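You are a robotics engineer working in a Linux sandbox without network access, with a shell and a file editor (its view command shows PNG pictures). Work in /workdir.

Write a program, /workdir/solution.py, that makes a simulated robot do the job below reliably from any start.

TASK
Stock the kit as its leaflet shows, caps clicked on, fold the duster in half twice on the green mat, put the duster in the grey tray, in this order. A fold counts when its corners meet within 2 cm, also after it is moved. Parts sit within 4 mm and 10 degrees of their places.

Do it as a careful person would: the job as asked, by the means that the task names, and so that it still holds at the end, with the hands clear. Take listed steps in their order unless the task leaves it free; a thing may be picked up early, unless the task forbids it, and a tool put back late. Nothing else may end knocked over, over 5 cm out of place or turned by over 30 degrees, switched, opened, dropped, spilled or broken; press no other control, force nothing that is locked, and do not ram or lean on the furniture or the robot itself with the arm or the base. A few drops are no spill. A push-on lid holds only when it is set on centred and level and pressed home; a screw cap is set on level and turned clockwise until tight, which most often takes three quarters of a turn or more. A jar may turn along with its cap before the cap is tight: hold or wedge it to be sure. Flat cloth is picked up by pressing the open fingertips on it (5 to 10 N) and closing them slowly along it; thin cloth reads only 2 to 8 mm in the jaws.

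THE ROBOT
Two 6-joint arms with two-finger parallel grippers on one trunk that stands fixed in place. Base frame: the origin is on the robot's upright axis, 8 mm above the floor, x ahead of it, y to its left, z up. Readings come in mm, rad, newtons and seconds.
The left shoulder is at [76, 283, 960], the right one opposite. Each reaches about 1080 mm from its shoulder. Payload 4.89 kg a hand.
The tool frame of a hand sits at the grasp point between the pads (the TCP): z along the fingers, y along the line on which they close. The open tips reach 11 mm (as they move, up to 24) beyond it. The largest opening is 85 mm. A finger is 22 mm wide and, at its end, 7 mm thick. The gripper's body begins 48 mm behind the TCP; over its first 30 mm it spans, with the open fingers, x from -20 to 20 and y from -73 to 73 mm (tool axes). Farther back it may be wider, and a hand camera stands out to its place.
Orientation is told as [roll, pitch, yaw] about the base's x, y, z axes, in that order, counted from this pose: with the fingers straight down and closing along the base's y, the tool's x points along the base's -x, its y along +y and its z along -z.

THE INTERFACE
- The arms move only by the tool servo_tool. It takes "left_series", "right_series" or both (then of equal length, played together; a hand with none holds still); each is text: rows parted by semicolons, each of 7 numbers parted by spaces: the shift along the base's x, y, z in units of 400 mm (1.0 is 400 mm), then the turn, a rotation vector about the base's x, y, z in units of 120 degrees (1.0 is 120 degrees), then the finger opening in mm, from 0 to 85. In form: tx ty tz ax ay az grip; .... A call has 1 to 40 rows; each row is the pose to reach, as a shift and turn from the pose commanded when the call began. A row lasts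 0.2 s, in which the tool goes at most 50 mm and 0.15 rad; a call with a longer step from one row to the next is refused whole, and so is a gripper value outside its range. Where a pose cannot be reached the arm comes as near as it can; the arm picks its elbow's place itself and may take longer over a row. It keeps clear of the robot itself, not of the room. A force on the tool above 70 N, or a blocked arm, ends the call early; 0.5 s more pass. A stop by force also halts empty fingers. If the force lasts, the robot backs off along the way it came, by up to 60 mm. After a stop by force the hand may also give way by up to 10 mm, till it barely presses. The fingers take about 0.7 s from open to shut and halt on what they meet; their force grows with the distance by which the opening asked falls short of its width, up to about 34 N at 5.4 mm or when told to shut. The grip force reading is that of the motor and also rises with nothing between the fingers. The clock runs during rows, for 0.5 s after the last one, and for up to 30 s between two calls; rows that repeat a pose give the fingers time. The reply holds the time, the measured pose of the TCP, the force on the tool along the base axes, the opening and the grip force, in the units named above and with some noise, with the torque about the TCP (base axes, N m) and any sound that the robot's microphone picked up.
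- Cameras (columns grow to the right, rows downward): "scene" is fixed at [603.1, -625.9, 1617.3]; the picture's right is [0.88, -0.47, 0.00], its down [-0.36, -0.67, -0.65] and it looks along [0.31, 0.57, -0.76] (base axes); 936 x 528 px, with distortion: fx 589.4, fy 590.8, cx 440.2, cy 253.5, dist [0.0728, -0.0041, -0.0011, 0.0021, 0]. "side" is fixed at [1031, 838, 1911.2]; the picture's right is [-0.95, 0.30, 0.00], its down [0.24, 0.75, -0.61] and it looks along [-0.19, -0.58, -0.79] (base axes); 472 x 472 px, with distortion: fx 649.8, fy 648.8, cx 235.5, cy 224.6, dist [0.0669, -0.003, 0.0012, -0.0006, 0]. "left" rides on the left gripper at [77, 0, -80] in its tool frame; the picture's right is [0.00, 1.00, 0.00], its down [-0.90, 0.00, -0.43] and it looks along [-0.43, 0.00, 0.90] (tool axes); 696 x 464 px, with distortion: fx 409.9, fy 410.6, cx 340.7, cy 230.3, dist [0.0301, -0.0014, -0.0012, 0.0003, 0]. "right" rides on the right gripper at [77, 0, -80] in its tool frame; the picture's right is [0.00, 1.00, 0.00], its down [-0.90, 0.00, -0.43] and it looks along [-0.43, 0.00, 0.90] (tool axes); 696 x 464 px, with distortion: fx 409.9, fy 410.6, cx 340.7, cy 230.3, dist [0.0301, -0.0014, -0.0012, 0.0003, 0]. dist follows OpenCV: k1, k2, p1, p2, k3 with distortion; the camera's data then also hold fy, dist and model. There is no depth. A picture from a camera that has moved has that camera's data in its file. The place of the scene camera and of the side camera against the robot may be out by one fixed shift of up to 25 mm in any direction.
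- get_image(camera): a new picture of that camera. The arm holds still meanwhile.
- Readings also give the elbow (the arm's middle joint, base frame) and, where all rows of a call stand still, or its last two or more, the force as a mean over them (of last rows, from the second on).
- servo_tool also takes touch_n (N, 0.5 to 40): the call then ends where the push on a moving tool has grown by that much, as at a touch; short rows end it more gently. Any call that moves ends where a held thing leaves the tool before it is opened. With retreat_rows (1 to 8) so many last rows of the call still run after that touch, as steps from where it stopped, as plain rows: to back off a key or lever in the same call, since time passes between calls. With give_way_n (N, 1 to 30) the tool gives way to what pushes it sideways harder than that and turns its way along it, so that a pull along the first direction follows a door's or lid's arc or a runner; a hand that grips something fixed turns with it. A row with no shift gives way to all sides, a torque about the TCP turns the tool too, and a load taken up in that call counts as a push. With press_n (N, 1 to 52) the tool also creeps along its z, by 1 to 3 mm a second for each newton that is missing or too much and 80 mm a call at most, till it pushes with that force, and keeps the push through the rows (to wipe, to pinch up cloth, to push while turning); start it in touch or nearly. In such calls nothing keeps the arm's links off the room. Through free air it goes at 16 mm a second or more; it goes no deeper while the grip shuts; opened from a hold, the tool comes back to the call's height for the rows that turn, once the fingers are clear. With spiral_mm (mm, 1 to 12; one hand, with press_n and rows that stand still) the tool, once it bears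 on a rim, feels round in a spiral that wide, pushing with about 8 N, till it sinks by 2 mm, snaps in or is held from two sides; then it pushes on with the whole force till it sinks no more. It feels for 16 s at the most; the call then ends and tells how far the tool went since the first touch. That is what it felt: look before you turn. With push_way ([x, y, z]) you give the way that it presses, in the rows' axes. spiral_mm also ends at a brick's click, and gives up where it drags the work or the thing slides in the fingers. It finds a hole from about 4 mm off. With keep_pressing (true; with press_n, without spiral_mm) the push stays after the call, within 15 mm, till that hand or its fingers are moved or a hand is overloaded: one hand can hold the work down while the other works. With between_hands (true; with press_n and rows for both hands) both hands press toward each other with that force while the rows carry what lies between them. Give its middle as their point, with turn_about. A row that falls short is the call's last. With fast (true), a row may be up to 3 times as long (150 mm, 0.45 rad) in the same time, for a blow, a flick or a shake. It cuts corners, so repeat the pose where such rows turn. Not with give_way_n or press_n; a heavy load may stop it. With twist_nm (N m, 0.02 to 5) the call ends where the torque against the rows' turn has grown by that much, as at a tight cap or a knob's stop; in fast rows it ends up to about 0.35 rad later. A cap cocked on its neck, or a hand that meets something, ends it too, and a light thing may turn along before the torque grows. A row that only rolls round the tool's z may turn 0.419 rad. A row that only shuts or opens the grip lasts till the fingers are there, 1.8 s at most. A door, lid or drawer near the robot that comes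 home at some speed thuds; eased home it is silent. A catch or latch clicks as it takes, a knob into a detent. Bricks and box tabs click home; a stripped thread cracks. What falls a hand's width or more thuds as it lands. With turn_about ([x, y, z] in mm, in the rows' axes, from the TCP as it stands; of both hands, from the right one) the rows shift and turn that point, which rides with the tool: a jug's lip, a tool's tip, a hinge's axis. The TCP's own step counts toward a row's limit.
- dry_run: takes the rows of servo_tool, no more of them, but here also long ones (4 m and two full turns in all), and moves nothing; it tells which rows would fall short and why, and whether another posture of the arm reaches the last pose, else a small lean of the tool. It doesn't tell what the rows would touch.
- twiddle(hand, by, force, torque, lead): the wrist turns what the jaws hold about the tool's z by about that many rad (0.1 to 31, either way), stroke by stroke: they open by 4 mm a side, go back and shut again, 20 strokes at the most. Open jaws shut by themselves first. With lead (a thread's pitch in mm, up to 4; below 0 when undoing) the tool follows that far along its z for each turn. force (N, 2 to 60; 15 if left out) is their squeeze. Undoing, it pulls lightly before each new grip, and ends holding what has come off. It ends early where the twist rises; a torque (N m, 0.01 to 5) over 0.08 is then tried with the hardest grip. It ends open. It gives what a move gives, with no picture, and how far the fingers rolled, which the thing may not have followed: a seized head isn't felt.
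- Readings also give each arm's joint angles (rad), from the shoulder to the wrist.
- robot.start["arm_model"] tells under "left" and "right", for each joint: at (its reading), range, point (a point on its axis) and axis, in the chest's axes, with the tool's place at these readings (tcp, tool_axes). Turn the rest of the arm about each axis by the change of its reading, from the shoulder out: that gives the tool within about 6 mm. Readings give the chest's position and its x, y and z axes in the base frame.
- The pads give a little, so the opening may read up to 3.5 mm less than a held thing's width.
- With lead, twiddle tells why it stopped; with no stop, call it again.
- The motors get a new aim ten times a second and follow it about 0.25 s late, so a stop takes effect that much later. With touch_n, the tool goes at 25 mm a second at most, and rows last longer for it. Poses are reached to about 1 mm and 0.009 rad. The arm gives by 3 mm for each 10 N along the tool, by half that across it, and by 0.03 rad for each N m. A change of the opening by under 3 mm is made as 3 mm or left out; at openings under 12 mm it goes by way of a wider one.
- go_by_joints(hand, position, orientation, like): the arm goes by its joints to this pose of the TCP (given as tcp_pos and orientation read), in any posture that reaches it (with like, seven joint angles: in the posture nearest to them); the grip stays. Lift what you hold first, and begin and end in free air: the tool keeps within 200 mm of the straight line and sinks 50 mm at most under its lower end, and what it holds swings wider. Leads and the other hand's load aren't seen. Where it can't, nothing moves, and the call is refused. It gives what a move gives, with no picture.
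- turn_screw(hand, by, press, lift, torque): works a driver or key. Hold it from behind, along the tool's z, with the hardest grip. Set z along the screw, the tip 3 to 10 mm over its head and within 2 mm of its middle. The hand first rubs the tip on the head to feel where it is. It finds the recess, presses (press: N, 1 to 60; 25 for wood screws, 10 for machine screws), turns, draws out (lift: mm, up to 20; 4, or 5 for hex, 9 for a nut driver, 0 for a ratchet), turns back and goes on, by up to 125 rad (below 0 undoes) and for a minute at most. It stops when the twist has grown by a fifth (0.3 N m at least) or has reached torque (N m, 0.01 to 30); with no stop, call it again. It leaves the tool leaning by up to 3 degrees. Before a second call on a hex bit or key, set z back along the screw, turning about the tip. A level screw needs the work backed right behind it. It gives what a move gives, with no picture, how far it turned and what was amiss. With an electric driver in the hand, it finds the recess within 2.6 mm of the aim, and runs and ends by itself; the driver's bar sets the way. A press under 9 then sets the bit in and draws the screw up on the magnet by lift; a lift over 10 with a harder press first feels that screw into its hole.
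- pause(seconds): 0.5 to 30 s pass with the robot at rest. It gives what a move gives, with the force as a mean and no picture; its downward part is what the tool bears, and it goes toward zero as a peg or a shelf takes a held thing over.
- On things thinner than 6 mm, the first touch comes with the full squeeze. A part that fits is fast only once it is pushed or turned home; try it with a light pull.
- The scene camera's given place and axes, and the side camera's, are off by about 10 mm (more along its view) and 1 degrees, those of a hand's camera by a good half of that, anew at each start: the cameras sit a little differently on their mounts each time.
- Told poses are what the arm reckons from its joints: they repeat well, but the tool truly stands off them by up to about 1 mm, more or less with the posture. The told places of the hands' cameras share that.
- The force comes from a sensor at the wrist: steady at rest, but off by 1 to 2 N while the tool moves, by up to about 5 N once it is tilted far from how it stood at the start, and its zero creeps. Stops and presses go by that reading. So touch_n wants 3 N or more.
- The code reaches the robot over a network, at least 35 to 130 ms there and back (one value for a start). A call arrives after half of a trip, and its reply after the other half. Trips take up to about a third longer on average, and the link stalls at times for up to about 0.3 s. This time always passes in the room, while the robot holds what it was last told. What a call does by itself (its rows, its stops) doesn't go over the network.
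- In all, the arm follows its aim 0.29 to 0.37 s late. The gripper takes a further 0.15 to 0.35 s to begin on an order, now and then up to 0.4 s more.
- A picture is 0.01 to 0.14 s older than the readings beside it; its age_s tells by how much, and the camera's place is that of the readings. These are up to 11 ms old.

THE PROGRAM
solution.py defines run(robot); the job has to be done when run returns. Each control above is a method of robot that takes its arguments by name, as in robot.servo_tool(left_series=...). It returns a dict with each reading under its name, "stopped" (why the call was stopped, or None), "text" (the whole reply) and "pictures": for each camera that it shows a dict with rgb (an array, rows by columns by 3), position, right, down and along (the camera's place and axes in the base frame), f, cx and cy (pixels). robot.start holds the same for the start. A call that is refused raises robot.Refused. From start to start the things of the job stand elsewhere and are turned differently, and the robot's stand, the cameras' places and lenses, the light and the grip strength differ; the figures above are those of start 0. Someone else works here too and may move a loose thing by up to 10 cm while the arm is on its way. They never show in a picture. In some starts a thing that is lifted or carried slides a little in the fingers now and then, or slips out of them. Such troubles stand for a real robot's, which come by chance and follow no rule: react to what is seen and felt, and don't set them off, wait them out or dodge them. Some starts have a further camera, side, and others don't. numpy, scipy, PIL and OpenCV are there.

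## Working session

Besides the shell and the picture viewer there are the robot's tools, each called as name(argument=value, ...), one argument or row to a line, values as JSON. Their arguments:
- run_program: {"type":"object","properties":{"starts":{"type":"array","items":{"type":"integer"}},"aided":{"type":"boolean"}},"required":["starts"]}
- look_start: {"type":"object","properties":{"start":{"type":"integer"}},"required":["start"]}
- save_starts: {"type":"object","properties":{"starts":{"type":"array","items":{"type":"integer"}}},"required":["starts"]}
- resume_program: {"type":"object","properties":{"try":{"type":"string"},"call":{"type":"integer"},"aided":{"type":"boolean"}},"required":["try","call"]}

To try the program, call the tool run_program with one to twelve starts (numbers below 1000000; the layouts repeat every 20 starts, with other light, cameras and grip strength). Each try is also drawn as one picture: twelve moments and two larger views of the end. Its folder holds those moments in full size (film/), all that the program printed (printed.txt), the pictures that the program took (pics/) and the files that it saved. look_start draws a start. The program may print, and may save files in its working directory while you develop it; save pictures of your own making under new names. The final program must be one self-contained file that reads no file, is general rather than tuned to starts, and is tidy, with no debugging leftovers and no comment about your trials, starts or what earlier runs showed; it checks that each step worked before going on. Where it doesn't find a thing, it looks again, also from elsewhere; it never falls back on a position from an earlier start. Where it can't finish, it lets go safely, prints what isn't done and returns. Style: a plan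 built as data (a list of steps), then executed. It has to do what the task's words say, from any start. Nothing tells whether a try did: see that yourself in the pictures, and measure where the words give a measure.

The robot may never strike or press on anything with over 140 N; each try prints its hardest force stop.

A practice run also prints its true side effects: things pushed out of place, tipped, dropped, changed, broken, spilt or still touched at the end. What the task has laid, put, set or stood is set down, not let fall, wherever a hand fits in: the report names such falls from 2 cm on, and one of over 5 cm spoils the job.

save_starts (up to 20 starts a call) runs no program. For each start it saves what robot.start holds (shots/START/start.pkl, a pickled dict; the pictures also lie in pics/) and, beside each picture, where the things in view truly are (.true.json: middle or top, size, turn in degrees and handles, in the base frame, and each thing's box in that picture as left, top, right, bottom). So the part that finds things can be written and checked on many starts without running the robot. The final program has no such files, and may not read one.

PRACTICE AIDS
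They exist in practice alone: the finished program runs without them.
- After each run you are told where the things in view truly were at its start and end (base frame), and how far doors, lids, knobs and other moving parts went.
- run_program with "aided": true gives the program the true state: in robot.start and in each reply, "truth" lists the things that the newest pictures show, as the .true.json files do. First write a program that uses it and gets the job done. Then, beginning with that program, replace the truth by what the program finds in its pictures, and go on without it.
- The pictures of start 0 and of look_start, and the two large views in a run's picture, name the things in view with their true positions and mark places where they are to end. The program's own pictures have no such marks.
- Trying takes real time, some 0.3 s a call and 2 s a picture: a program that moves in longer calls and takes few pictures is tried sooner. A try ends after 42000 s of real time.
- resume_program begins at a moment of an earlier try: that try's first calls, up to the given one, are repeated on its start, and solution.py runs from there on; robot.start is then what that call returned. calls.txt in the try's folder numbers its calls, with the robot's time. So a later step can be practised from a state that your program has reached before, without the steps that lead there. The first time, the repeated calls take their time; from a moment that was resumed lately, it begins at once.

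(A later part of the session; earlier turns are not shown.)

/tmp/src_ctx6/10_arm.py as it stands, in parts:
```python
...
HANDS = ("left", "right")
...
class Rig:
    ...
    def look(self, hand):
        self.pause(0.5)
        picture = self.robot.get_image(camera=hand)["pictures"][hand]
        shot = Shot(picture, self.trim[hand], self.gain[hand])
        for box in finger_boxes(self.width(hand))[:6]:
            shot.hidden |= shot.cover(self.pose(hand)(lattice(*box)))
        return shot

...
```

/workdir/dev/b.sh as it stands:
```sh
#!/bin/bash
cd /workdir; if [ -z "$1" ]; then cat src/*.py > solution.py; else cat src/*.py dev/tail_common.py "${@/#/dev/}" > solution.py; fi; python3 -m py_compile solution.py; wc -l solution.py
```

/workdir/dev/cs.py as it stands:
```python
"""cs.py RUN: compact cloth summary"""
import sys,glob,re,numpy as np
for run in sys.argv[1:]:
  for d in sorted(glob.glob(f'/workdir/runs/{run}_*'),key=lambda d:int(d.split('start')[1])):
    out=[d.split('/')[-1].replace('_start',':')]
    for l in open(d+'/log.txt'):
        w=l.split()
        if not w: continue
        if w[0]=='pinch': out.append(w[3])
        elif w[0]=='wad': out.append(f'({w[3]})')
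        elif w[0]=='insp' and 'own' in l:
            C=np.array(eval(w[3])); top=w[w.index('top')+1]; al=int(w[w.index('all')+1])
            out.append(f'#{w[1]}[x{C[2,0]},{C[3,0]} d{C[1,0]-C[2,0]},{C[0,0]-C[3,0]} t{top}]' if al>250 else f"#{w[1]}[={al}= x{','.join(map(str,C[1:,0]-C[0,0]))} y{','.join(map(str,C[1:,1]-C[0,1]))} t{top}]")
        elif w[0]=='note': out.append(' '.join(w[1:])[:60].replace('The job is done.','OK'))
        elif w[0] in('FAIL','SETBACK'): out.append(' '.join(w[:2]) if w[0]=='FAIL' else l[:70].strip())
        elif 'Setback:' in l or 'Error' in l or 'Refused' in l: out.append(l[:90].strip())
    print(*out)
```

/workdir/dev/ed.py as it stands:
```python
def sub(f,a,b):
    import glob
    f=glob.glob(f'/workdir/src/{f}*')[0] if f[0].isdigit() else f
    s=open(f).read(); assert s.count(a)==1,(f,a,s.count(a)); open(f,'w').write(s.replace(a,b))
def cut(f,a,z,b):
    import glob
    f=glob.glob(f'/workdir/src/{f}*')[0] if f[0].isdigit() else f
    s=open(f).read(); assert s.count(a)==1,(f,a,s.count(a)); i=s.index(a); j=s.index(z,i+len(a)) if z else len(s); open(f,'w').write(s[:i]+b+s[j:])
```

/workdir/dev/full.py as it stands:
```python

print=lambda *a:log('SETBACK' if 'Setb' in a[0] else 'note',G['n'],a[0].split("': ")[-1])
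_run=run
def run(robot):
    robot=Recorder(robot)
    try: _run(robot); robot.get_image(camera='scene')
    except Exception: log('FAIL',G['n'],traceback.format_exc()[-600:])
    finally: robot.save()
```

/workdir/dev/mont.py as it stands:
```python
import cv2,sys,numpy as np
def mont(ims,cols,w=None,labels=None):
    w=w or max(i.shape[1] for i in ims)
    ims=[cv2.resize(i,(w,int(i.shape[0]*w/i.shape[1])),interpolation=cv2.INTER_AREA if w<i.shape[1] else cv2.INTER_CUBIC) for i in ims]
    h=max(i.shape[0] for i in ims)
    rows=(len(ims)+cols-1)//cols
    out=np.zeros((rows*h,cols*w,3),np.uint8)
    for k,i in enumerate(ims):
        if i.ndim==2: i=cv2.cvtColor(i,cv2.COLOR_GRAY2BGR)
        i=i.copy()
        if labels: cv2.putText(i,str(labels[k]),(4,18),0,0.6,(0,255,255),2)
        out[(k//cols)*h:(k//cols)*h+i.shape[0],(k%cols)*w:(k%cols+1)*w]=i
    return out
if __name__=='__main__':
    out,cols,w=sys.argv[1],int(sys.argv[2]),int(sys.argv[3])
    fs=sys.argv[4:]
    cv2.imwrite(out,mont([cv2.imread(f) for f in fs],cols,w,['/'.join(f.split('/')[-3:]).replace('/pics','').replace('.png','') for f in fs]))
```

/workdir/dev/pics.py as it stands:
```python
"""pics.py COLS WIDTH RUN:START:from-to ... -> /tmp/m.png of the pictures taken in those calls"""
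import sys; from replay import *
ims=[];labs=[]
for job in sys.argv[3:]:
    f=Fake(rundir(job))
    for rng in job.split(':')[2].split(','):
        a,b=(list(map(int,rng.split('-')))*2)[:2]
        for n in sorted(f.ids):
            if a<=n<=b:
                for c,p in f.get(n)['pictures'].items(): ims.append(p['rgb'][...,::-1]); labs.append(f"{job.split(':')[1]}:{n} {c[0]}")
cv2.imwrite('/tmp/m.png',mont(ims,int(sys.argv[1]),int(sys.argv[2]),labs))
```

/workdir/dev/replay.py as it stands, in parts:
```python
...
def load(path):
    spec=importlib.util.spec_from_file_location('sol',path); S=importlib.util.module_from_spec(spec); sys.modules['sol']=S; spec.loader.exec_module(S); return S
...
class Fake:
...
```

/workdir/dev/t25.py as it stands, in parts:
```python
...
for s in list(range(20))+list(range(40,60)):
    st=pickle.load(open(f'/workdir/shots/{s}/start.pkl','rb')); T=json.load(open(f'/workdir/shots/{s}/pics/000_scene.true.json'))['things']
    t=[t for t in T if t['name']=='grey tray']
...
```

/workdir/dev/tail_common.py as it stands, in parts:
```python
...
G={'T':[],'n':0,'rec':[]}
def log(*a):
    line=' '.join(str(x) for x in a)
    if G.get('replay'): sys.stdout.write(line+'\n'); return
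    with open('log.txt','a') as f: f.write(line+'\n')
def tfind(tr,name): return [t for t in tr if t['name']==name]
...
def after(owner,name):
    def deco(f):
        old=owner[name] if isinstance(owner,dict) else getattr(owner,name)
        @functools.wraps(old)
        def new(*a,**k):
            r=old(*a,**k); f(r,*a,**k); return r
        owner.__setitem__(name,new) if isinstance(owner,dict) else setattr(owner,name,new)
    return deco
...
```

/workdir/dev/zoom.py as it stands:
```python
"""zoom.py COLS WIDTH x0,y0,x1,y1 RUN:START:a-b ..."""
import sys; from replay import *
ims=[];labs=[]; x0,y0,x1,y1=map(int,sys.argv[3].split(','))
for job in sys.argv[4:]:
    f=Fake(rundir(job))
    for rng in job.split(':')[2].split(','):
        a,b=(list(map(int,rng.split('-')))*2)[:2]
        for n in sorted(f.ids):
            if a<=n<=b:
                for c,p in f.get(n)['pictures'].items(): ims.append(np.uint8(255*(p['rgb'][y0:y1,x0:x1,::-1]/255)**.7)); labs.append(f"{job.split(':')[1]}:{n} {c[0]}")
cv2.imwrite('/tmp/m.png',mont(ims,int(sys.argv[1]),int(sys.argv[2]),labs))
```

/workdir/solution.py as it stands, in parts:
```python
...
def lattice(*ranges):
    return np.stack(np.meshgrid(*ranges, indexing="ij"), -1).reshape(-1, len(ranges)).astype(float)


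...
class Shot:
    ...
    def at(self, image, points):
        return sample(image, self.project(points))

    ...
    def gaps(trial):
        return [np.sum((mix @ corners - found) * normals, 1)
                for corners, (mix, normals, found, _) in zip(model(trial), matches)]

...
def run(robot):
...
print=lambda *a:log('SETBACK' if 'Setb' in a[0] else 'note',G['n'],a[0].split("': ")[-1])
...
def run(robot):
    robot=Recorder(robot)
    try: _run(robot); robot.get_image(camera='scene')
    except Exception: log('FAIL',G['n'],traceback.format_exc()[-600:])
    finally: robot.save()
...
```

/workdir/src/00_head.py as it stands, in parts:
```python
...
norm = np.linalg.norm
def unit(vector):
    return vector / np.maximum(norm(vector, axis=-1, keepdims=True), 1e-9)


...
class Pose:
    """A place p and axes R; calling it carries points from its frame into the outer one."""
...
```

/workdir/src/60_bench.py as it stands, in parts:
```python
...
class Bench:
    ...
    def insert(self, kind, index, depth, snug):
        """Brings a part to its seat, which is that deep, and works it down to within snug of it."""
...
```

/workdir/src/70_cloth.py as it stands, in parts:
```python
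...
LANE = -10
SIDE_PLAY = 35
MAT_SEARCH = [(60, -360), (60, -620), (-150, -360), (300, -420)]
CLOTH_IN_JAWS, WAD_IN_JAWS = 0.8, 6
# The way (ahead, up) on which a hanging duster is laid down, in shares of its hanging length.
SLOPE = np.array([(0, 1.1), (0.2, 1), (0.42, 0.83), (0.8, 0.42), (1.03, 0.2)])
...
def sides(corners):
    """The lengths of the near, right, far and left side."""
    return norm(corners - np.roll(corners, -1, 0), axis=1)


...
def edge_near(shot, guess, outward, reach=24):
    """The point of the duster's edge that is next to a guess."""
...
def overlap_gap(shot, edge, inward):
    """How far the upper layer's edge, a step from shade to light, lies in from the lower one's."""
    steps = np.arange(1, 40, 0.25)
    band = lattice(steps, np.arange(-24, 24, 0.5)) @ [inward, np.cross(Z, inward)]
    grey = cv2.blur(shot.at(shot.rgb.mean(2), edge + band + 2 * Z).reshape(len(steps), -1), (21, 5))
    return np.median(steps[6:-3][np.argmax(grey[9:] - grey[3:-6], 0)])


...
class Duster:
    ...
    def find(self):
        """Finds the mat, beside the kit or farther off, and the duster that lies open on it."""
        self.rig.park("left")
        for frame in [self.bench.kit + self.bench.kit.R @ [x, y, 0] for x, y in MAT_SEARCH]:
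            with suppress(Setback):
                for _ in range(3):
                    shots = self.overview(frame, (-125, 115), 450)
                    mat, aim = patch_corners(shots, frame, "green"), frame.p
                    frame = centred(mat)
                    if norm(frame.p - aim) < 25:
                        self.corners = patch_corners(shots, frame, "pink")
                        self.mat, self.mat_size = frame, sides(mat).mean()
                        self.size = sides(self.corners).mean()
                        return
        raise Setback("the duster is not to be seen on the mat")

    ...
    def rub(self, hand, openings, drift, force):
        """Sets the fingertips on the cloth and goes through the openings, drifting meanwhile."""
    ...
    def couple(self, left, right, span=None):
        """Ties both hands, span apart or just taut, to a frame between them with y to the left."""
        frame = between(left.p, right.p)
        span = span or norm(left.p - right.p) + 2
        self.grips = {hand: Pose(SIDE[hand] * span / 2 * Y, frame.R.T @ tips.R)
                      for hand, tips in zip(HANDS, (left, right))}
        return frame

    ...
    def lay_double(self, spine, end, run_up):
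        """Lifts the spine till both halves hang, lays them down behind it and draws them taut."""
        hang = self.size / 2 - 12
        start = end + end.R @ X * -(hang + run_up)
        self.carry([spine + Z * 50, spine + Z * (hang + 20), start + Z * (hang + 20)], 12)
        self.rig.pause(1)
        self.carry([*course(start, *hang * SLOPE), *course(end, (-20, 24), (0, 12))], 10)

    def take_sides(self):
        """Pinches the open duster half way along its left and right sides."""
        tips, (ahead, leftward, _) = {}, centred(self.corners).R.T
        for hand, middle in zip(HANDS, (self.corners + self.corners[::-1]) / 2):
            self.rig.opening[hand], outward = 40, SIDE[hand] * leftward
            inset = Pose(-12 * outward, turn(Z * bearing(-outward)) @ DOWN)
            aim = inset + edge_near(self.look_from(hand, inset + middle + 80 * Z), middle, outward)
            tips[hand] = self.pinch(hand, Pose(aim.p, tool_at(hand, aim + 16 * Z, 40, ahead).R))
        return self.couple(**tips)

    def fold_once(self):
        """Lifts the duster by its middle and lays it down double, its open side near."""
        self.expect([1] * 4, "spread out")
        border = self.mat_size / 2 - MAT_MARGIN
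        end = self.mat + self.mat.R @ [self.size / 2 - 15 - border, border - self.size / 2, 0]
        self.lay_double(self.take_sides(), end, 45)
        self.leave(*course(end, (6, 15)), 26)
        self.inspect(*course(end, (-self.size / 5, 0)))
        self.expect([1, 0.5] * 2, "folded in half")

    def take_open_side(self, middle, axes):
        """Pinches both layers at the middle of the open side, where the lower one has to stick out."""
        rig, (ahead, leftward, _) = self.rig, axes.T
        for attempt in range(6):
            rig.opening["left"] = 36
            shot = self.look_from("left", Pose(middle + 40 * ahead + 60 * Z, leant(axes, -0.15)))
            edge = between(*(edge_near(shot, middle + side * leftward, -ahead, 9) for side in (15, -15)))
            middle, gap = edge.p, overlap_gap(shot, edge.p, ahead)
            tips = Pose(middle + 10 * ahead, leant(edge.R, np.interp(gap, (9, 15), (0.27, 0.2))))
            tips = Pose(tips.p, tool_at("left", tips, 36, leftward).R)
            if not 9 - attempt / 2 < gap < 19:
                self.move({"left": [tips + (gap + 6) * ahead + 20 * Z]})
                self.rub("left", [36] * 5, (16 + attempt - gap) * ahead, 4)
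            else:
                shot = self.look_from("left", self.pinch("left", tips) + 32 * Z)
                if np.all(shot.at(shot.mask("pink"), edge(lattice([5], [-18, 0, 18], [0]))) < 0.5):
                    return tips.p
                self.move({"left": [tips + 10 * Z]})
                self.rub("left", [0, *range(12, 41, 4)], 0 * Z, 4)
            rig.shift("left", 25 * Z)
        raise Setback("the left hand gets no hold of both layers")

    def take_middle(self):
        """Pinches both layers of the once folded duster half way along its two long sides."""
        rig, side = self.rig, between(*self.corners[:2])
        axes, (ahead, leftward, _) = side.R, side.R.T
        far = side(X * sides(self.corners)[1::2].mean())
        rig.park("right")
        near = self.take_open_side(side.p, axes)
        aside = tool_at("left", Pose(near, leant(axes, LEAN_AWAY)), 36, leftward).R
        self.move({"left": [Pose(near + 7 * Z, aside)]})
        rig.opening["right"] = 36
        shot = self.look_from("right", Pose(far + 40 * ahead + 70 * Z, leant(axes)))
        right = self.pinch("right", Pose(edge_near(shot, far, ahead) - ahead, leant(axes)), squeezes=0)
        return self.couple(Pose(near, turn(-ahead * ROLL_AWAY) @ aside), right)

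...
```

View /tmp/m.png

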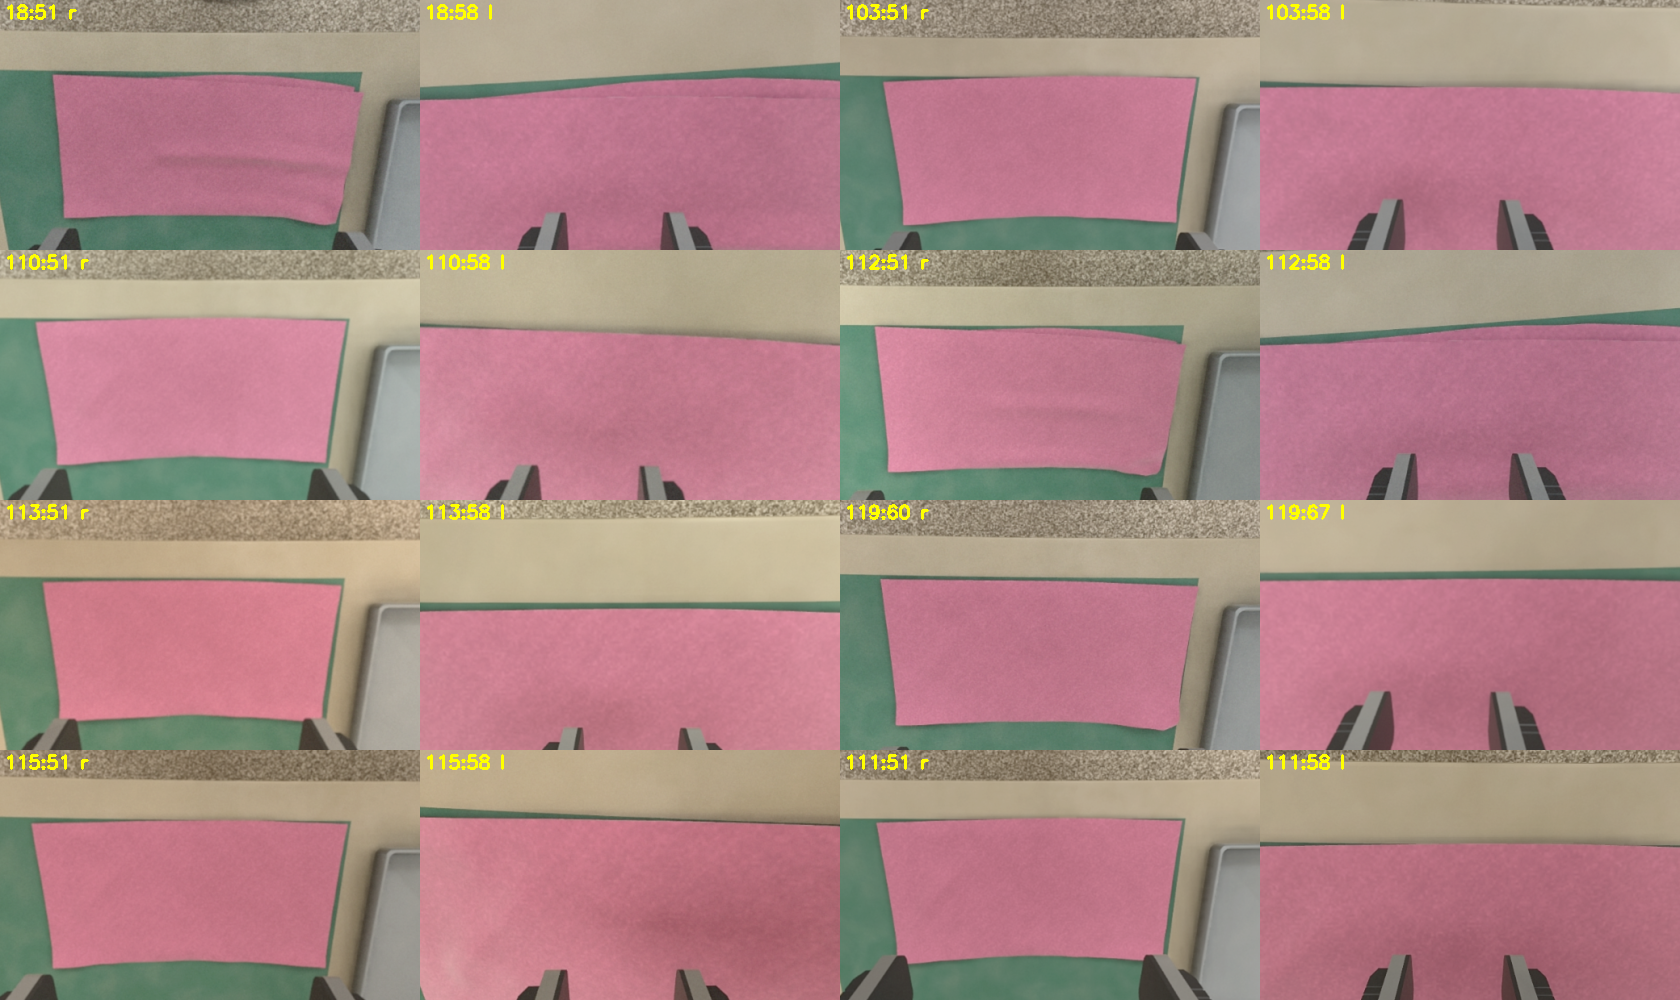

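```bash
cd /workdir/dev; grep -h pinch ../runs/048_*/log.txt | awk '$2<56' | paste - -; cat > c7.py <<'E'
LEAFLET=[]
_bp=build_plan
def build_plan(rig): return _bp(rig)[:3]
@after(Duster,'pinch')
def _(r,d,hand,*a,**k):
    d.rig.look(hand); C=np.array(tfind(G['T'],'duster')[0]['own_corners']) if tfind(G['T'],'duster') else None
    i,j=(0,3) if hand=='left' else (1,2)
    C0=G['C0']; u=unit(C0[j]-C0[i]); log('note off %.1f len %.0f'%((r.p-(C0[i]+C0[j])/2)@u,norm(C0[j]-C0[i])), ((C[[i,j]]-C0[[i,j]])@u).round() if C is not None else '')
@after(Duster,'find')
def _(r,d): G['C0']=np.array(tfind(G['T'],'duster')[0]['own_corners'])
@after(Duster,'carry')
def _(r,d,*a): [d.rig.look(h) for h in HANDS]
E
./b.sh c_common.py full.py c7.py; rm -f /tmp/m.png; python3 pics.py 4 420 048:18:20-42 048:112:20-42
```

```text
 pinch 37 left 2.8 [-19. 170.   0.]	 pinch 43 right 2.8 [  26. -131.    0.]
 pinch 37 left 2.7 [-15. 142.   0.]	 pinch 43 right 2.7 [  28. -161.    0.]
 pinch 37 left 2.8 [-28. 148.   0.]	 pinch 43 right 2.8 [  26. -152.    0.]
 pinch 37 left 3.6 [-21. 177.   0.]	 pinch 43 right 2.6 [  24. -122.    0.]
 pinch 37 left 2.9 [-29. 149.   0.]	 pinch 43 right 2.3 [  27. -151.    0.]
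 pinch 37 left 2.0 [-12. 163.   0.]	 pinch 43 right 2.8 [  39. -137.    0.]
 pinch 46 left 3.6 [-24. 159.   0.]	 pinch 52 right 3.1 [  28. -143.    0.]
 pinch 37 left 2.6 [-22. 162.   0.]	 pinch 43 right 2.6 [  35. -137.    0.]
1684 solution.py
```

View /tmp/m.png

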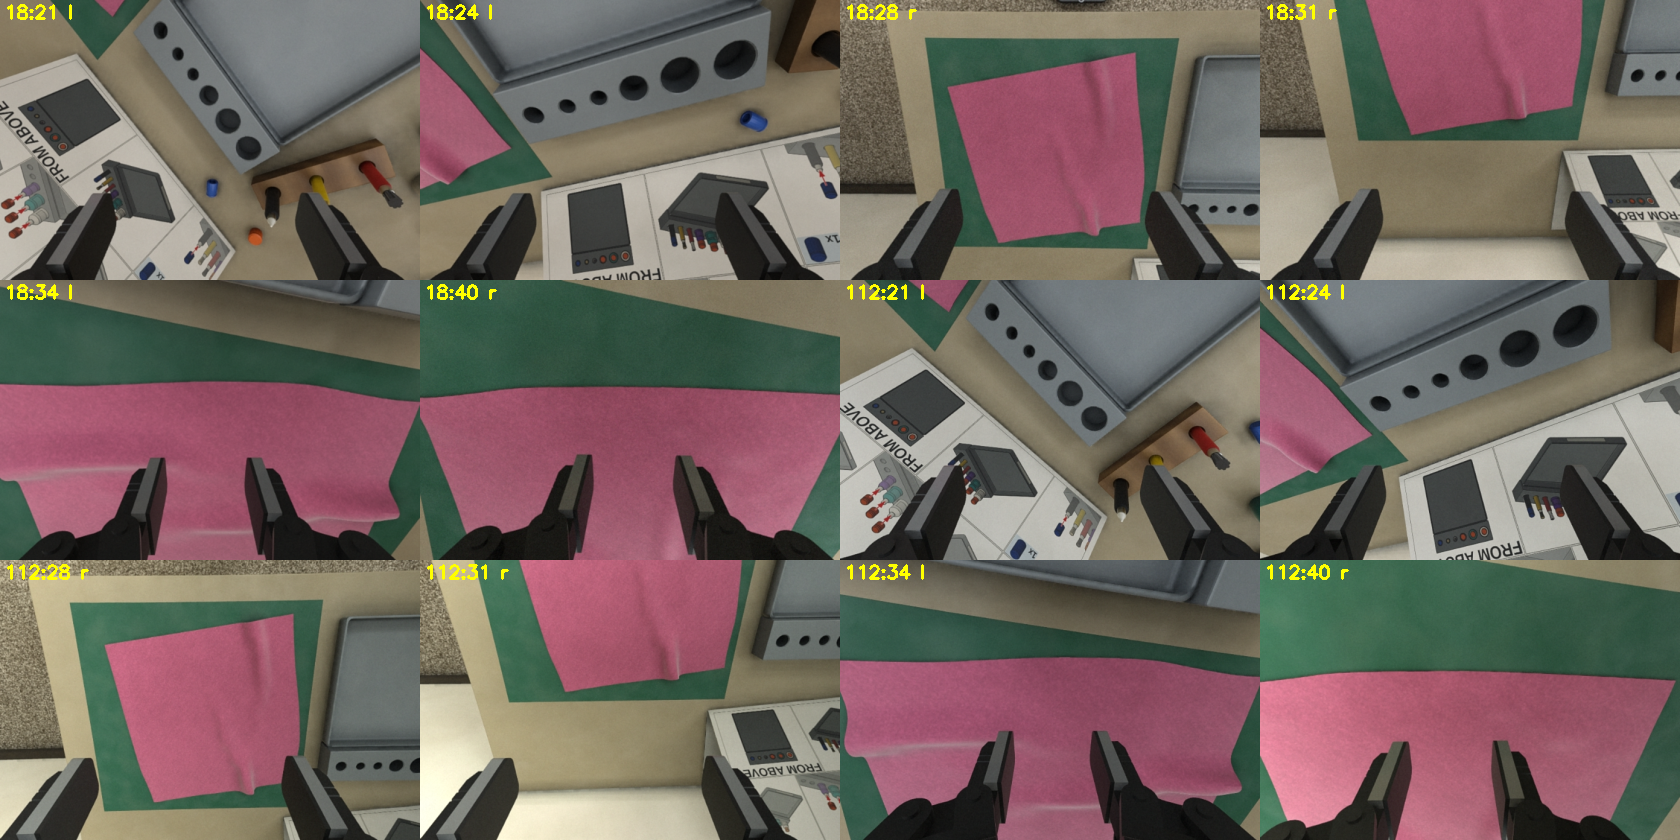

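```bash
cd /workdir/dev; cat > /tmp/e.py <<'E'
import sys; sys.path.insert(0,'/workdir/dev')
from ed import *
sub('70','self.size = sides(self.corners).mean()','self.size = np.sort(sides(self.corners))[2:].mean()')
sub('70','hang = self.size / 2 - 12','hang = self.size / 2 - 17')
sub('70','''40, ahead).R))
        return self.couple(**tips)''','''40, ahead).R))
        return self.couple(**tips, span=self.size - 24)''')
sub('70','self.size / 2 - 15 - border','self.size / 2 - 17 - border')
E
python3 /tmp/e.py; ./b.sh c_common.py full.py c7.py
```

```text
1684 solution.py
```

run_program(
  starts=[18,103,112,119],
  aided=true,
)

```text
start 18: the program ran to its end; ended at 132 s after 69 calls; force stops 0; side effects: none; picture: runs/049_start18/film.png
truly, at the start (base frame, mm): contact cleaner bottle middle [480.0, 579.0, 784.0], turned 156.0 degrees; screen cleaner bottle middle [450.0, 515.0, 784.0], turned 2.0 degrees; swab tube middle [609.0, 621.0, 784.0], turned -115.0 degrees; soft brush middle [535.0, 520.0, 802.0], turned -93.0 degrees; brass brush middle [595.0, 517.0, 802.0], turned -93.0 degrees; contact pen middle [655.0, 514.0, 799.0], turned -93.0 degrees; bottle cap middle [356.0, 443.0, 753.0], turned 29.0 degrees; bottle cap middle [484.0, 643.0, 753.0], turned -59.0 degrees; bottle cap middle [719.0, 586.0, 753.0], turned 130.0 degrees; pen cap middle [746.0, 483.0, 753.0], turned 56.0 degrees; duster middle [649.0, -11.0, 746.0], its own corners [[436.0, 83.0, 746.0], [546.0, -225.0, 745.0], [858.0, -100.0, 745.0], [755.0, 183.0, 745.0]], 96% lying open; green mat top [645.0, -25.0, 744.0], turned -81.0 degrees; grey tray top [522.0, 319.0, 748.0], turned -81.0 degrees; brush holder middle [595.0, 517.0, 758.0], turned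 -93.0 degrees; small microphone middle [475.0, 732.0, 759.0], turned -79.0 degrees; small microphone middle [586.0, 751.0, 759.0], turned -77.0 degrees
truly, at the end (base frame, mm): contact cleaner bottle middle [480.0, 579.0, 784.0], turned 156.0 degrees; screen cleaner bottle middle [450.0, 515.0, 784.0], turned 2.0 degrees; swab tube middle [609.0, 621.0, 784.0], turned -115.0 degrees; soft brush middle [535.0, 520.0, 802.0], turned -93.0 degrees; brass brush middle [595.0, 517.0, 802.0], turned -93.0 degrees; contact pen middle [655.0, 514.0, 799.0], turned -93.0 degrees; bottle cap middle [356.0, 443.0, 753.0], turned 29.0 degrees; bottle cap middle [484.0, 643.0, 753.0], turned -59.0 degrees; bottle cap middle [719.0, 586.0, 753.0], turned 130.0 degrees; pen cap middle [746.0, 483.0, 753.0], turned 56.0 degrees; duster middle [519.0, -15.0, 746.0], its own corners [[413.0, 140.0, 747.0], [469.0, -195.0, 747.0], [475.0, -190.0, 745.0], [421.0, 136.0, 745.0]], 51% lying open; green mat top [645.0, -25.0, 744.0], turned -81.0 degrees; grey tray top [522.0, 319.0, 748.0], turned -81.0 degrees; brush holder middle [595.0, 517.0, 758.0], turned -93.0 degrees; small microphone middle [475.0, 732.0, 759.0], turned -79.0 degrees; small microphone middle [365.0, 714.0, 759.0], turned -84.0 degrees

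start 103: the program ran to its end; ended at 132 s after 69 calls; force stops 0; side effects: none; picture: runs/049_start103/film.png
truly, at the start (base frame, mm): contact cleaner bottle middle [672.0, 282.0, 773.0], turned -55.0 degrees; screen cleaner bottle middle [850.0, 323.0, 773.0], turned 22.0 degrees; swab tube middle [835.0, 204.0, 773.0], turned -166.0 degrees; soft brush middle [767.0, 159.0, 791.0], turned -101.0 degrees; brass brush middle [826.0, 148.0, 791.0], turned -101.0 degrees; contact pen middle [885.0, 136.0, 788.0], turned -101.0 degrees; bottle cap middle [530.0, 245.0, 742.0], turned -75.0 degrees; bottle cap middle [705.0, 203.0, 742.0], turned -37.0 degrees; bottle cap middle [719.0, 327.0, 742.0], turned 9.0 degrees; pen cap middle [578.0, 196.0, 742.0], turned 5.0 degrees; duster middle [636.0, -323.0, 735.0], its own corners [[477.0, -153.0, 735.0], [457.0, -480.0, 734.0], [793.0, -487.0, 734.0], [808.0, -186.0, 734.0]], 96% lying open; green mat top [628.0, -344.0, 733.0], turned -102.0 degrees; grey tray top [636.0, 22.0, 737.0], turned -102.0 degrees; small microphone middle [741.0, 424.0, 748.0], turned -100.0 degrees; small microphone middle [632.0, 447.0, 748.0], turned -105.0 degrees; tall battery pack middle [793.0, 536.0, 795.0], turned -102.0 degrees
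truly, at the end (base frame, mm): contact cleaner bottle middle [672.0, 282.0, 773.0], turned -55.0 degrees; screen cleaner bottle middle [850.0, 323.0, 773.0], turned 22.0 degrees; swab tube middle [835.0, 204.0, 773.0], turned -166.0 degrees; soft brush middle [767.0, 159.0, 791.0], turned -101.0 degrees; brass brush middle [826.0, 148.0, 791.0], turned -101.0 degrees; contact pen middle [885.0, 136.0, 788.0], turned -101.0 degrees; bottle cap middle [530.0, 245.0, 742.0], turned -75.0 degrees; bottle cap middle [705.0, 203.0, 742.0], turned -37.0 degrees; bottle cap middle [719.0, 327.0, 742.0], turned 9.0 degrees; pen cap middle [578.0, 196.0, 742.0], turned 5.0 degrees; duster middle [515.0, -287.0, 735.0], its own corners [[476.0, -103.0, 736.0], [403.0, -435.0, 736.0], [410.0, -435.0, 734.0], [474.0, -112.0, 734.0]], 51% lying open; green mat top [628.0, -344.0, 733.0], turned -102.0 degrees; grey tray top [636.0, 22.0, 737.0], turned -102.0 degrees; spare battery pack middle [641.0, 567.0, 776.0], turned -102.0 degrees; spare battery pack middle [692.0, 557.0, 776.0], turned -102.0 degrees; small microphone middle [632.0, 447.0, 748.0], turned -105.0 degrees

start 112: the program ran to its end; ended at 127 s after 69 calls; force stops 0; side effects: none; picture: runs/049_start112/film.png
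truly, at the start (base frame, mm): contact cleaner bottle middle [540.0, 505.0, 772.0], turned -143.0 degrees; screen cleaner bottle middle [668.0, 554.0, 772.0], turned 175.0 degrees; swab tube middle [608.0, 555.0, 772.0], turned 59.0 degrees; soft brush middle [689.0, 410.0, 790.0], turned -78.0 degrees; brass brush middle [748.0, 422.0, 790.0], turned -78.0 degrees; contact pen middle [806.0, 434.0, 787.0], turned -78.0 degrees; bottle cap middle [484.0, 244.0, 741.0], turned -153.0 degrees; bottle cap middle [577.0, 452.0, 741.0], turned 100.0 degrees; bottle cap middle [524.0, 413.0, 741.0], turned 31.0 degrees; pen cap middle [629.0, 452.0, 741.0], turned -89.0 degrees; duster middle [776.0, -107.0, 735.0], its own corners [[565.0, -7.0, 734.0], [668.0, -318.0, 734.0], [982.0, -201.0, 734.0], [886.0, 85.0, 734.0]], 97% lying open; green mat top [779.0, -134.0, 733.0], turned -80.0 degrees; grey tray top [652.0, 209.0, 736.0], turned -80.0 degrees; small microphone middle [491.0, 602.0, 747.0], turned -83.0 degrees; small microphone middle [601.0, 622.0, 747.0], turned -78.0 degrees; brush holder middle [748.0, 422.0, 746.0], turned -78.0 degrees
truly, at the end (base frame, mm): contact cleaner bottle middle [540.0, 505.0, 772.0], turned -143.0 degrees; screen cleaner bottle middle [668.0, 554.0, 772.0], turned 175.0 degrees; swab tube middle [608.0, 555.0, 772.0], turned 59.0 degrees; soft brush middle [689.0, 410.0, 790.0], turned -78.0 degrees; brass brush middle [748.0, 422.0, 790.0], turned -78.0 degrees; contact pen middle [806.0, 434.0, 787.0], turned -78.0 degrees; bottle cap middle [484.0, 244.0, 741.0], turned -153.0 degrees; bottle cap middle [577.0, 452.0, 741.0], turned 100.0 degrees; bottle cap middle [524.0, 413.0, 741.0], turned 31.0 degrees;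 pen cap middle [629.0, 452.0, 741.0], turned -89.0 degrees; duster middle [653.0, -125.0, 735.0], its own corners [[546.0, 30.0, 736.0], [600.0, -305.0, 735.0], [610.0, -300.0, 734.0], [557.0, 27.0, 734.0]], 51% lying open; green mat top [779.0, -134.0, 733.0], turned -80.0 degrees; grey tray top [652.0, 209.0, 736.0], turned -80.0 degrees; small microphone middle [491.0, 602.0, 747.0], turned -83.0 degrees; spare battery pack middle [455.0, 718.0, 775.0], turned -80.0 degrees; spare battery pack middle [506.0, 727.0, 775.0], turned -80.0 degrees

start 119: the program ran to its end; ended at 141 s after 75 calls; force stops 0; side effects: none; picture: runs/049_start119/film.png
truly, at the start (base frame, mm): contact cleaner bottle middle [438.0, 512.0, 779.0], turned 43.0 degrees; screen cleaner bottle middle [536.0, 595.0, 779.0], turned -32.0 degrees; swab tube middle [542.0, 537.0, 779.0], turned 141.0 degrees; soft brush middle [614.0, 462.0, 797.0], turned -91.0 degrees; brass brush middle [674.0, 461.0, 797.0], turned -91.0 degrees; contact pen middle [734.0, 460.0, 794.0], turned -91.0 degrees; bottle cap middle [779.0, 569.0, 748.0], turned -127.0 degrees; bottle cap middle [710.0, 597.0, 748.0], turned -176.0 degrees; bottle cap middle [461.0, 447.0, 748.0], turned 112.0 degrees; pen cap middle [446.0, 622.0, 748.0], turned 98.0 degrees; duster middle [670.0, -63.0, 741.0], its own corners [[466.0, 49.0, 741.0], [550.0, -268.0, 740.0], [871.0, -169.0, 740.0], [791.0, 122.0, 740.0]], 97% lying open; green mat top [670.0, -72.0, 739.0], turned -84.0 degrees; grey tray top [569.0, 279.0, 743.0], turned -84.0 degrees; small microphone middle [437.0, 683.0, 753.0], turned -87.0 degrees; small microphone middle [549.0, 695.0, 753.0], turned -82.0 degrees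; cleaning kit middle [601.0, 283.0, 759.0], turned -84.0 degrees
truly, at the end (base frame, mm): contact cleaner bottle middle [438.0, 512.0, 779.0], turned 43.0 degrees; screen cleaner bottle middle [536.0, 595.0, 779.0], turned -32.0 degrees; swab tube middle [542.0, 537.0, 779.0], turned 141.0 degrees; soft brush middle [614.0, 462.0, 797.0], turned -91.0 degrees; brass brush middle [674.0, 461.0, 797.0], turned -91.0 degrees; contact pen middle [734.0, 460.0, 794.0], turned -91.0 degrees; bottle cap middle [779.0, 569.0, 748.0], turned -127.0 degrees; bottle cap middle [710.0, 597.0, 748.0], turned -176.0 degrees; bottle cap middle [461.0, 447.0, 748.0], turned 112.0 degrees; pen cap middle [446.0, 622.0, 748.0], turned 98.0 degrees; duster middle [545.0, -51.0, 741.0], its own corners [[450.0, 111.0, 741.0], [483.0, -227.0, 741.0], [489.0, -223.0, 740.0], [459.0, 107.0, 740.0]], 50% lying open; green mat top [670.0, -72.0, 739.0], turned -84.0 degrees; grey tray top [569.0, 279.0, 743.0], turned -84.0 degrees; small microphone middle [437.0, 683.0, 753.0], turned -87.0 degrees; small microphone middle [549.0, 695.0, 753.0], turned -82.0 degrees; spare battery pack middle [410.0, 801.0, 782.0], turned -84.0 degrees
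```

```bash
cd /workdir/dev; python3 cs.py 049; grep -h ^find ../runs/049_*/log.txt | cut -c1-50;  rm -f /tmp/m.png; python3 zoom.py 8 240 200,130,480,380 049:18:36-40,45-62 049:103:36-40,45-62 049:112:36-40,45-62
```

```text
049:18 2.6 off -0.4 len 334 [ 14. -19.] 2.6 off 0.6 len 336 [ 14. -15.] #66[x-193,-194 d-7,-8 t10] 68 OK
049:103 3.1 off -2.6 len 333 [ 14. -20.] 2.8 off 1.0 len 336 [ 13. -15.] #66[x-193,-194 d-7,0 t16] 68 OK
049:112 2.3 off -1.9 len 334 [ 13. -18.] 3.3 off -0.8 len 335 [ 14. -14.] #66[x-192,-190 d-11,-10 t14] 68 OK
049:119 3.9 off 0.8 len 333 [ 13. -16.] 3.6 off 1.0 len 336 [ 18. -13.] #72[x-194,-193 d-6,-9 t18] 74 OK
find 31 [-2.5  1.3 -0.2] 413 331 own [[-183,156,2]
find 31 [-2.  -1.3 -0.8] 413 332 own [[-188,162,2]
find 37 [-0.3 -0.4 -0.9] 413 331 own [[-192,140,3]
find 31 [-1.  -1.8 -0.1] 413 331 own [[-188,141,2]
```

View /tmp/m.png

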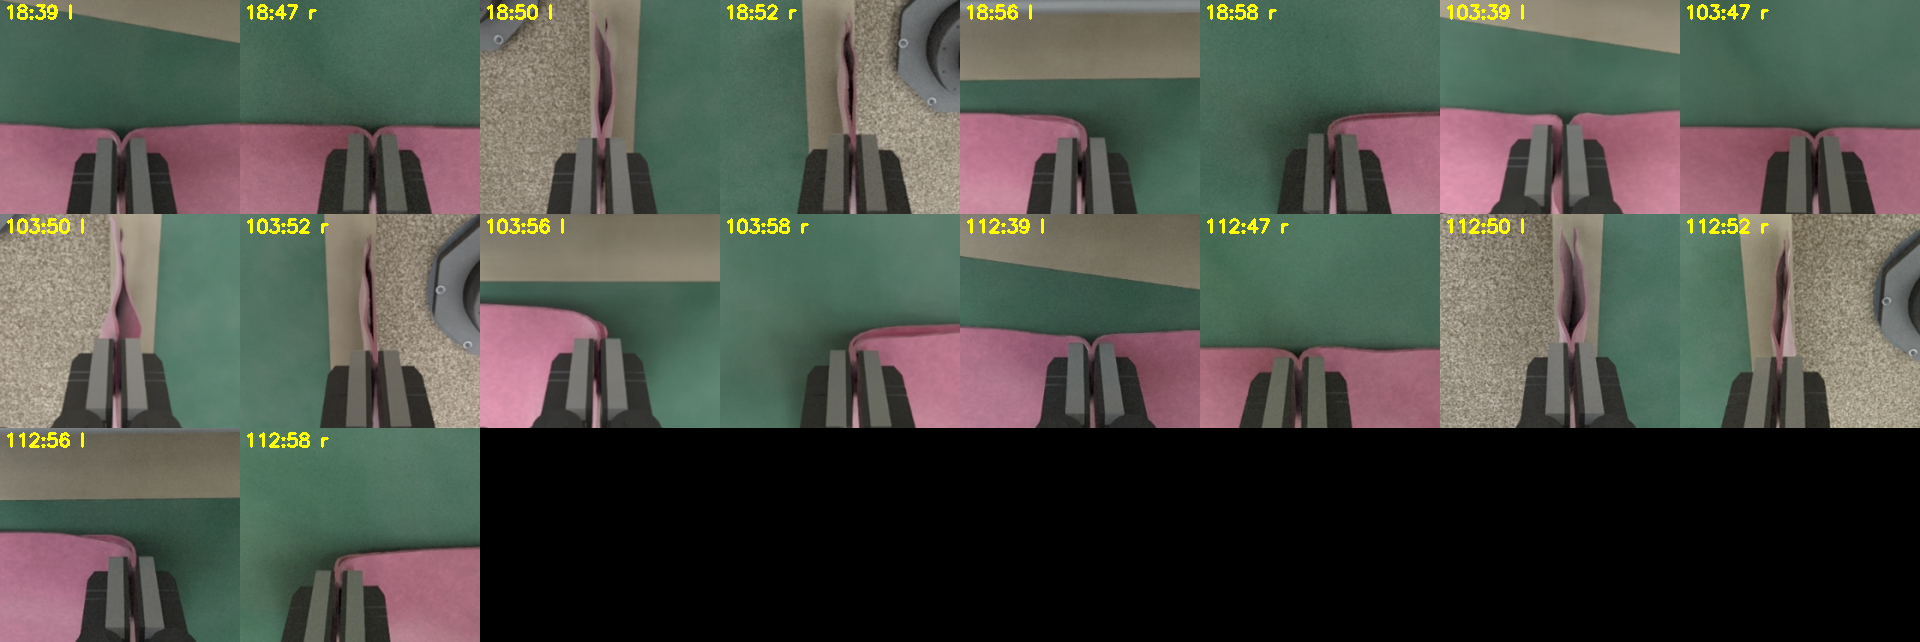

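```bash
cd /workdir/dev; cat > t29.py <<'E'
from replay import *
from multiprocessing import Pool
def one(d):
    S=load(d+'/solution.py'); S.G['replay']=True; S.log=lambda *a:None; out=[]
    def hook(r,shot,edge,inward):
        steps=np.arange(1,40,.25); band=S.lattice(steps,np.arange(-24,24,.5))@[inward,np.cross(S.Z,inward)]
        out.append((d.split('/')[-1],S.G['n'],r,shot.at(shot.rgb.mean(2),edge+band+2*S.Z).reshape(len(steps),-1)))
    S.after(S.__dict__,'overlap_gap')(hook)
    try: S.run(Fake(d))
    except End: pass
    return out
if __name__=='__main__':
    R=sum(Pool(4).map(one,sum([sorted(glob.glob(f'/workdir/runs/{r}_*')) for r in sys.argv[1:]],[])),[])
    pickle.dump(R,open('/tmp/gaps.pkl','wb'))
E
time python3 t29.py 047 048; cat > t30.py <<'E'
import pickle,numpy as np,cv2
last=None
for d,n,r,g in pickle.load(open('/tmp/gaps.pkl','rb')):
    steps=np.arange(1,40,.25); grey=cv2.blur(g,(21,5)); a=steps[6:-3][np.argmax(grey[9:]-grey[3:-6],0)]
    if d!=last: print('\n',d,end=': '); last=d
    print(f"{np.median(a):.0f}/{np.mean(np.abs(a-np.median(a))<2):.2f}",end=' ')
E
python3 t30.py
```

```text
 047_start103: 13/1.00 
 047_start104: 10/0.84 
 047_start106: 12/1.00 
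 047_start107: 11/0.94 
 047_start108: 12/0.81 
 047_start109: 12/0.82 
 047_start111: 25/1.00 15/0.73 12/0.60 12/0.58 12/0.52 12/0.60 
 047_start112: 8/0.82 10/0.86 9/1.00 
 047_start114: 9/1.00 12/1.00 
 047_start116: 11/0.94 
 047_start119: 12/0.86 
 047_start18: 26/0.88 10/1.00 15/0.20 
 048_start103: 24/0.10 21/0.04 11/0.12 
 048_start110: 18/0.06 9/0.18 6/0.21 2/0.83 7/0.78 15/0.35 
 048_start111: 23/0.22 24/0.20 28/0.15 32/0.14 10/0.17 8/0.11 10/0.32 
 048_start112: 5/0.84 11/0.81 7/0.78 9/0.74 
 048_start113: 24/0.24 28/0.36 23/0.27 23/0.20 8/0.19 
 048_start115: 21/0.08 19/0.07 30/0.04 11/0.18 
 048_start119: 24/0.15 28/0.21 24/0.21 24/0.20 18/0.04 
 048_start18: 6/0.76 9/0.77 6/0.53 10/0.54 
real	0m40.679s
user	1m15.635s
sys	0m3.208s
```

```bash
cd /workdir/dev; cat > /tmp/e.py <<'E'
import sys; sys.path.insert(0,'/workdir/dev')
from ed import *
sub('70','''    return np.median(steps[6:-3][np.argmax(grey[9:] - grey[3:-6], 0)])
''','''    gaps = steps[6:-3][np.argmax(grey[9:] - grey[3:-6], 0)]
    return np.median(gaps) if np.mean(np.abs(gaps - np.median(gaps)) < 2) > 0.42 else -OVERHANG
''')
sub('70','SIDE_PLAY = 35\n','SIDE_PLAY = 35\nOVERHANG = 4\nFAR_INSET = 1\n')
sub('70','tips = Pose(middle + 10 * ahead, leant','tips = Pose(middle + max(gap - 3, 10) * ahead, leant')
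sub('70','if not 9 - attempt / 2 < gap < 19:','if not 11.5 - attempt / 2 < gap < 22:')
sub('70','tips + (gap + 6) * ahead + 20 * Z','tips + 14 * ahead + 20 * Z')
sub('70','self.rub("left", [36] * 5, (16 + attempt - gap) * ahead, 4)','self.rub("left", [36] * 7, (15 - gap + 6 * (gap < 15)) * ahead, 4)')
sub('70','edge_near(shot, far, ahead) - ahead,','edge_near(shot, far, ahead) - FAR_INSET * ahead,')
E
python3 /tmp/e.py; cat > var.py <<'E'
import os,re
log('cwd',os.getcwd())
E
grep -rn "getcwd\|variant" c[2-6].py | head -5; grep -c . ../runs/049_start18/calls.txt; ls ../runs/049_start18; python3 - <<'E'
import pickle
for s in (18,103,112,119):
    r=pickle.load(open(f'/workdir/runs/049_start{s}/rec.pkl','rb'))[0][2]; print(r['left_tcp_pos'],r['right_tcp_pos'])
E
```

```text
69
calls.txt
film
film.png
log.txt
pics
printed.txt
rec.pkl
solution.py
[560.4, 579.7, 1073.7] [555.3, 78.9, 1034.6]
[683.7, 362.9, 1077.6] [692.4, -330.1, 1001.8]
[518.5, 424.9, 988.0] [559.5, -30.9, 1036.6]
[397.1, 510.4, 1080.4] [560.9, -3.6, 1034.3]
```

```bash
cd /workdir/dev; cat > variants.py <<'E'
"""variants.py '40,41:A=1;B=2' ... -> var.py"""
import sys,glob,pickle
T=[]
for a in sys.argv[1:]:
    ss,code=a.split(':',1)
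    for s in ss.split(','):
        f=glob.glob(f'/workdir/shots/{s}/start.pkl')
        r=pickle.load(open(f[0],'rb')) if f else pickle.load(open(sorted(glob.glob(f'/workdir/runs/*_start{s}/rec.pkl'))[-1],'rb'))[0][2]
        T.append(([*r['left_tcp_pos'],*r['right_tcp_pos']],code))
open('/workdir/dev/var.py','w').write(f'''VAR={T!r}
_run2=run
def run(robot):
    code=min(VAR,key=lambda v:norm(np.subtract(v[0],[*robot.start['left_tcp_pos'],*robot.start['right_tcp_pos']])))[1]
    exec(code,globals()); log('note',code.replace(' ','')); _run2(robot)
''')
E
python3 variants.py '40,43,46,49:FAR_INSET=1' '41,44,47,50:FAR_INSET=9' '42,45,48,55:FAR_INSET=17'; ./b.sh c_common.py full.py c1.py var.py; cat > c.sh <<'E'
#!/bin/bash
cd /workdir/dev; python3 cs.py "$@" | sed -E 's/ \[\[[^ ]*\]\]//g; s/(#[0-9]+\[[^]]*\] SETBACK [0-9]+ the duster does not lie [a-z ]*){2,}/.. /g; s/ N (\[[^ ]*\]) =[0-9]+=/ N\1/g; s/Not done.*/ND/; s/p ([-0-9]+)\.?[0-9]*/p\1/g'
E
chmod +x c.sh
```

```text
1681 solution.py
```

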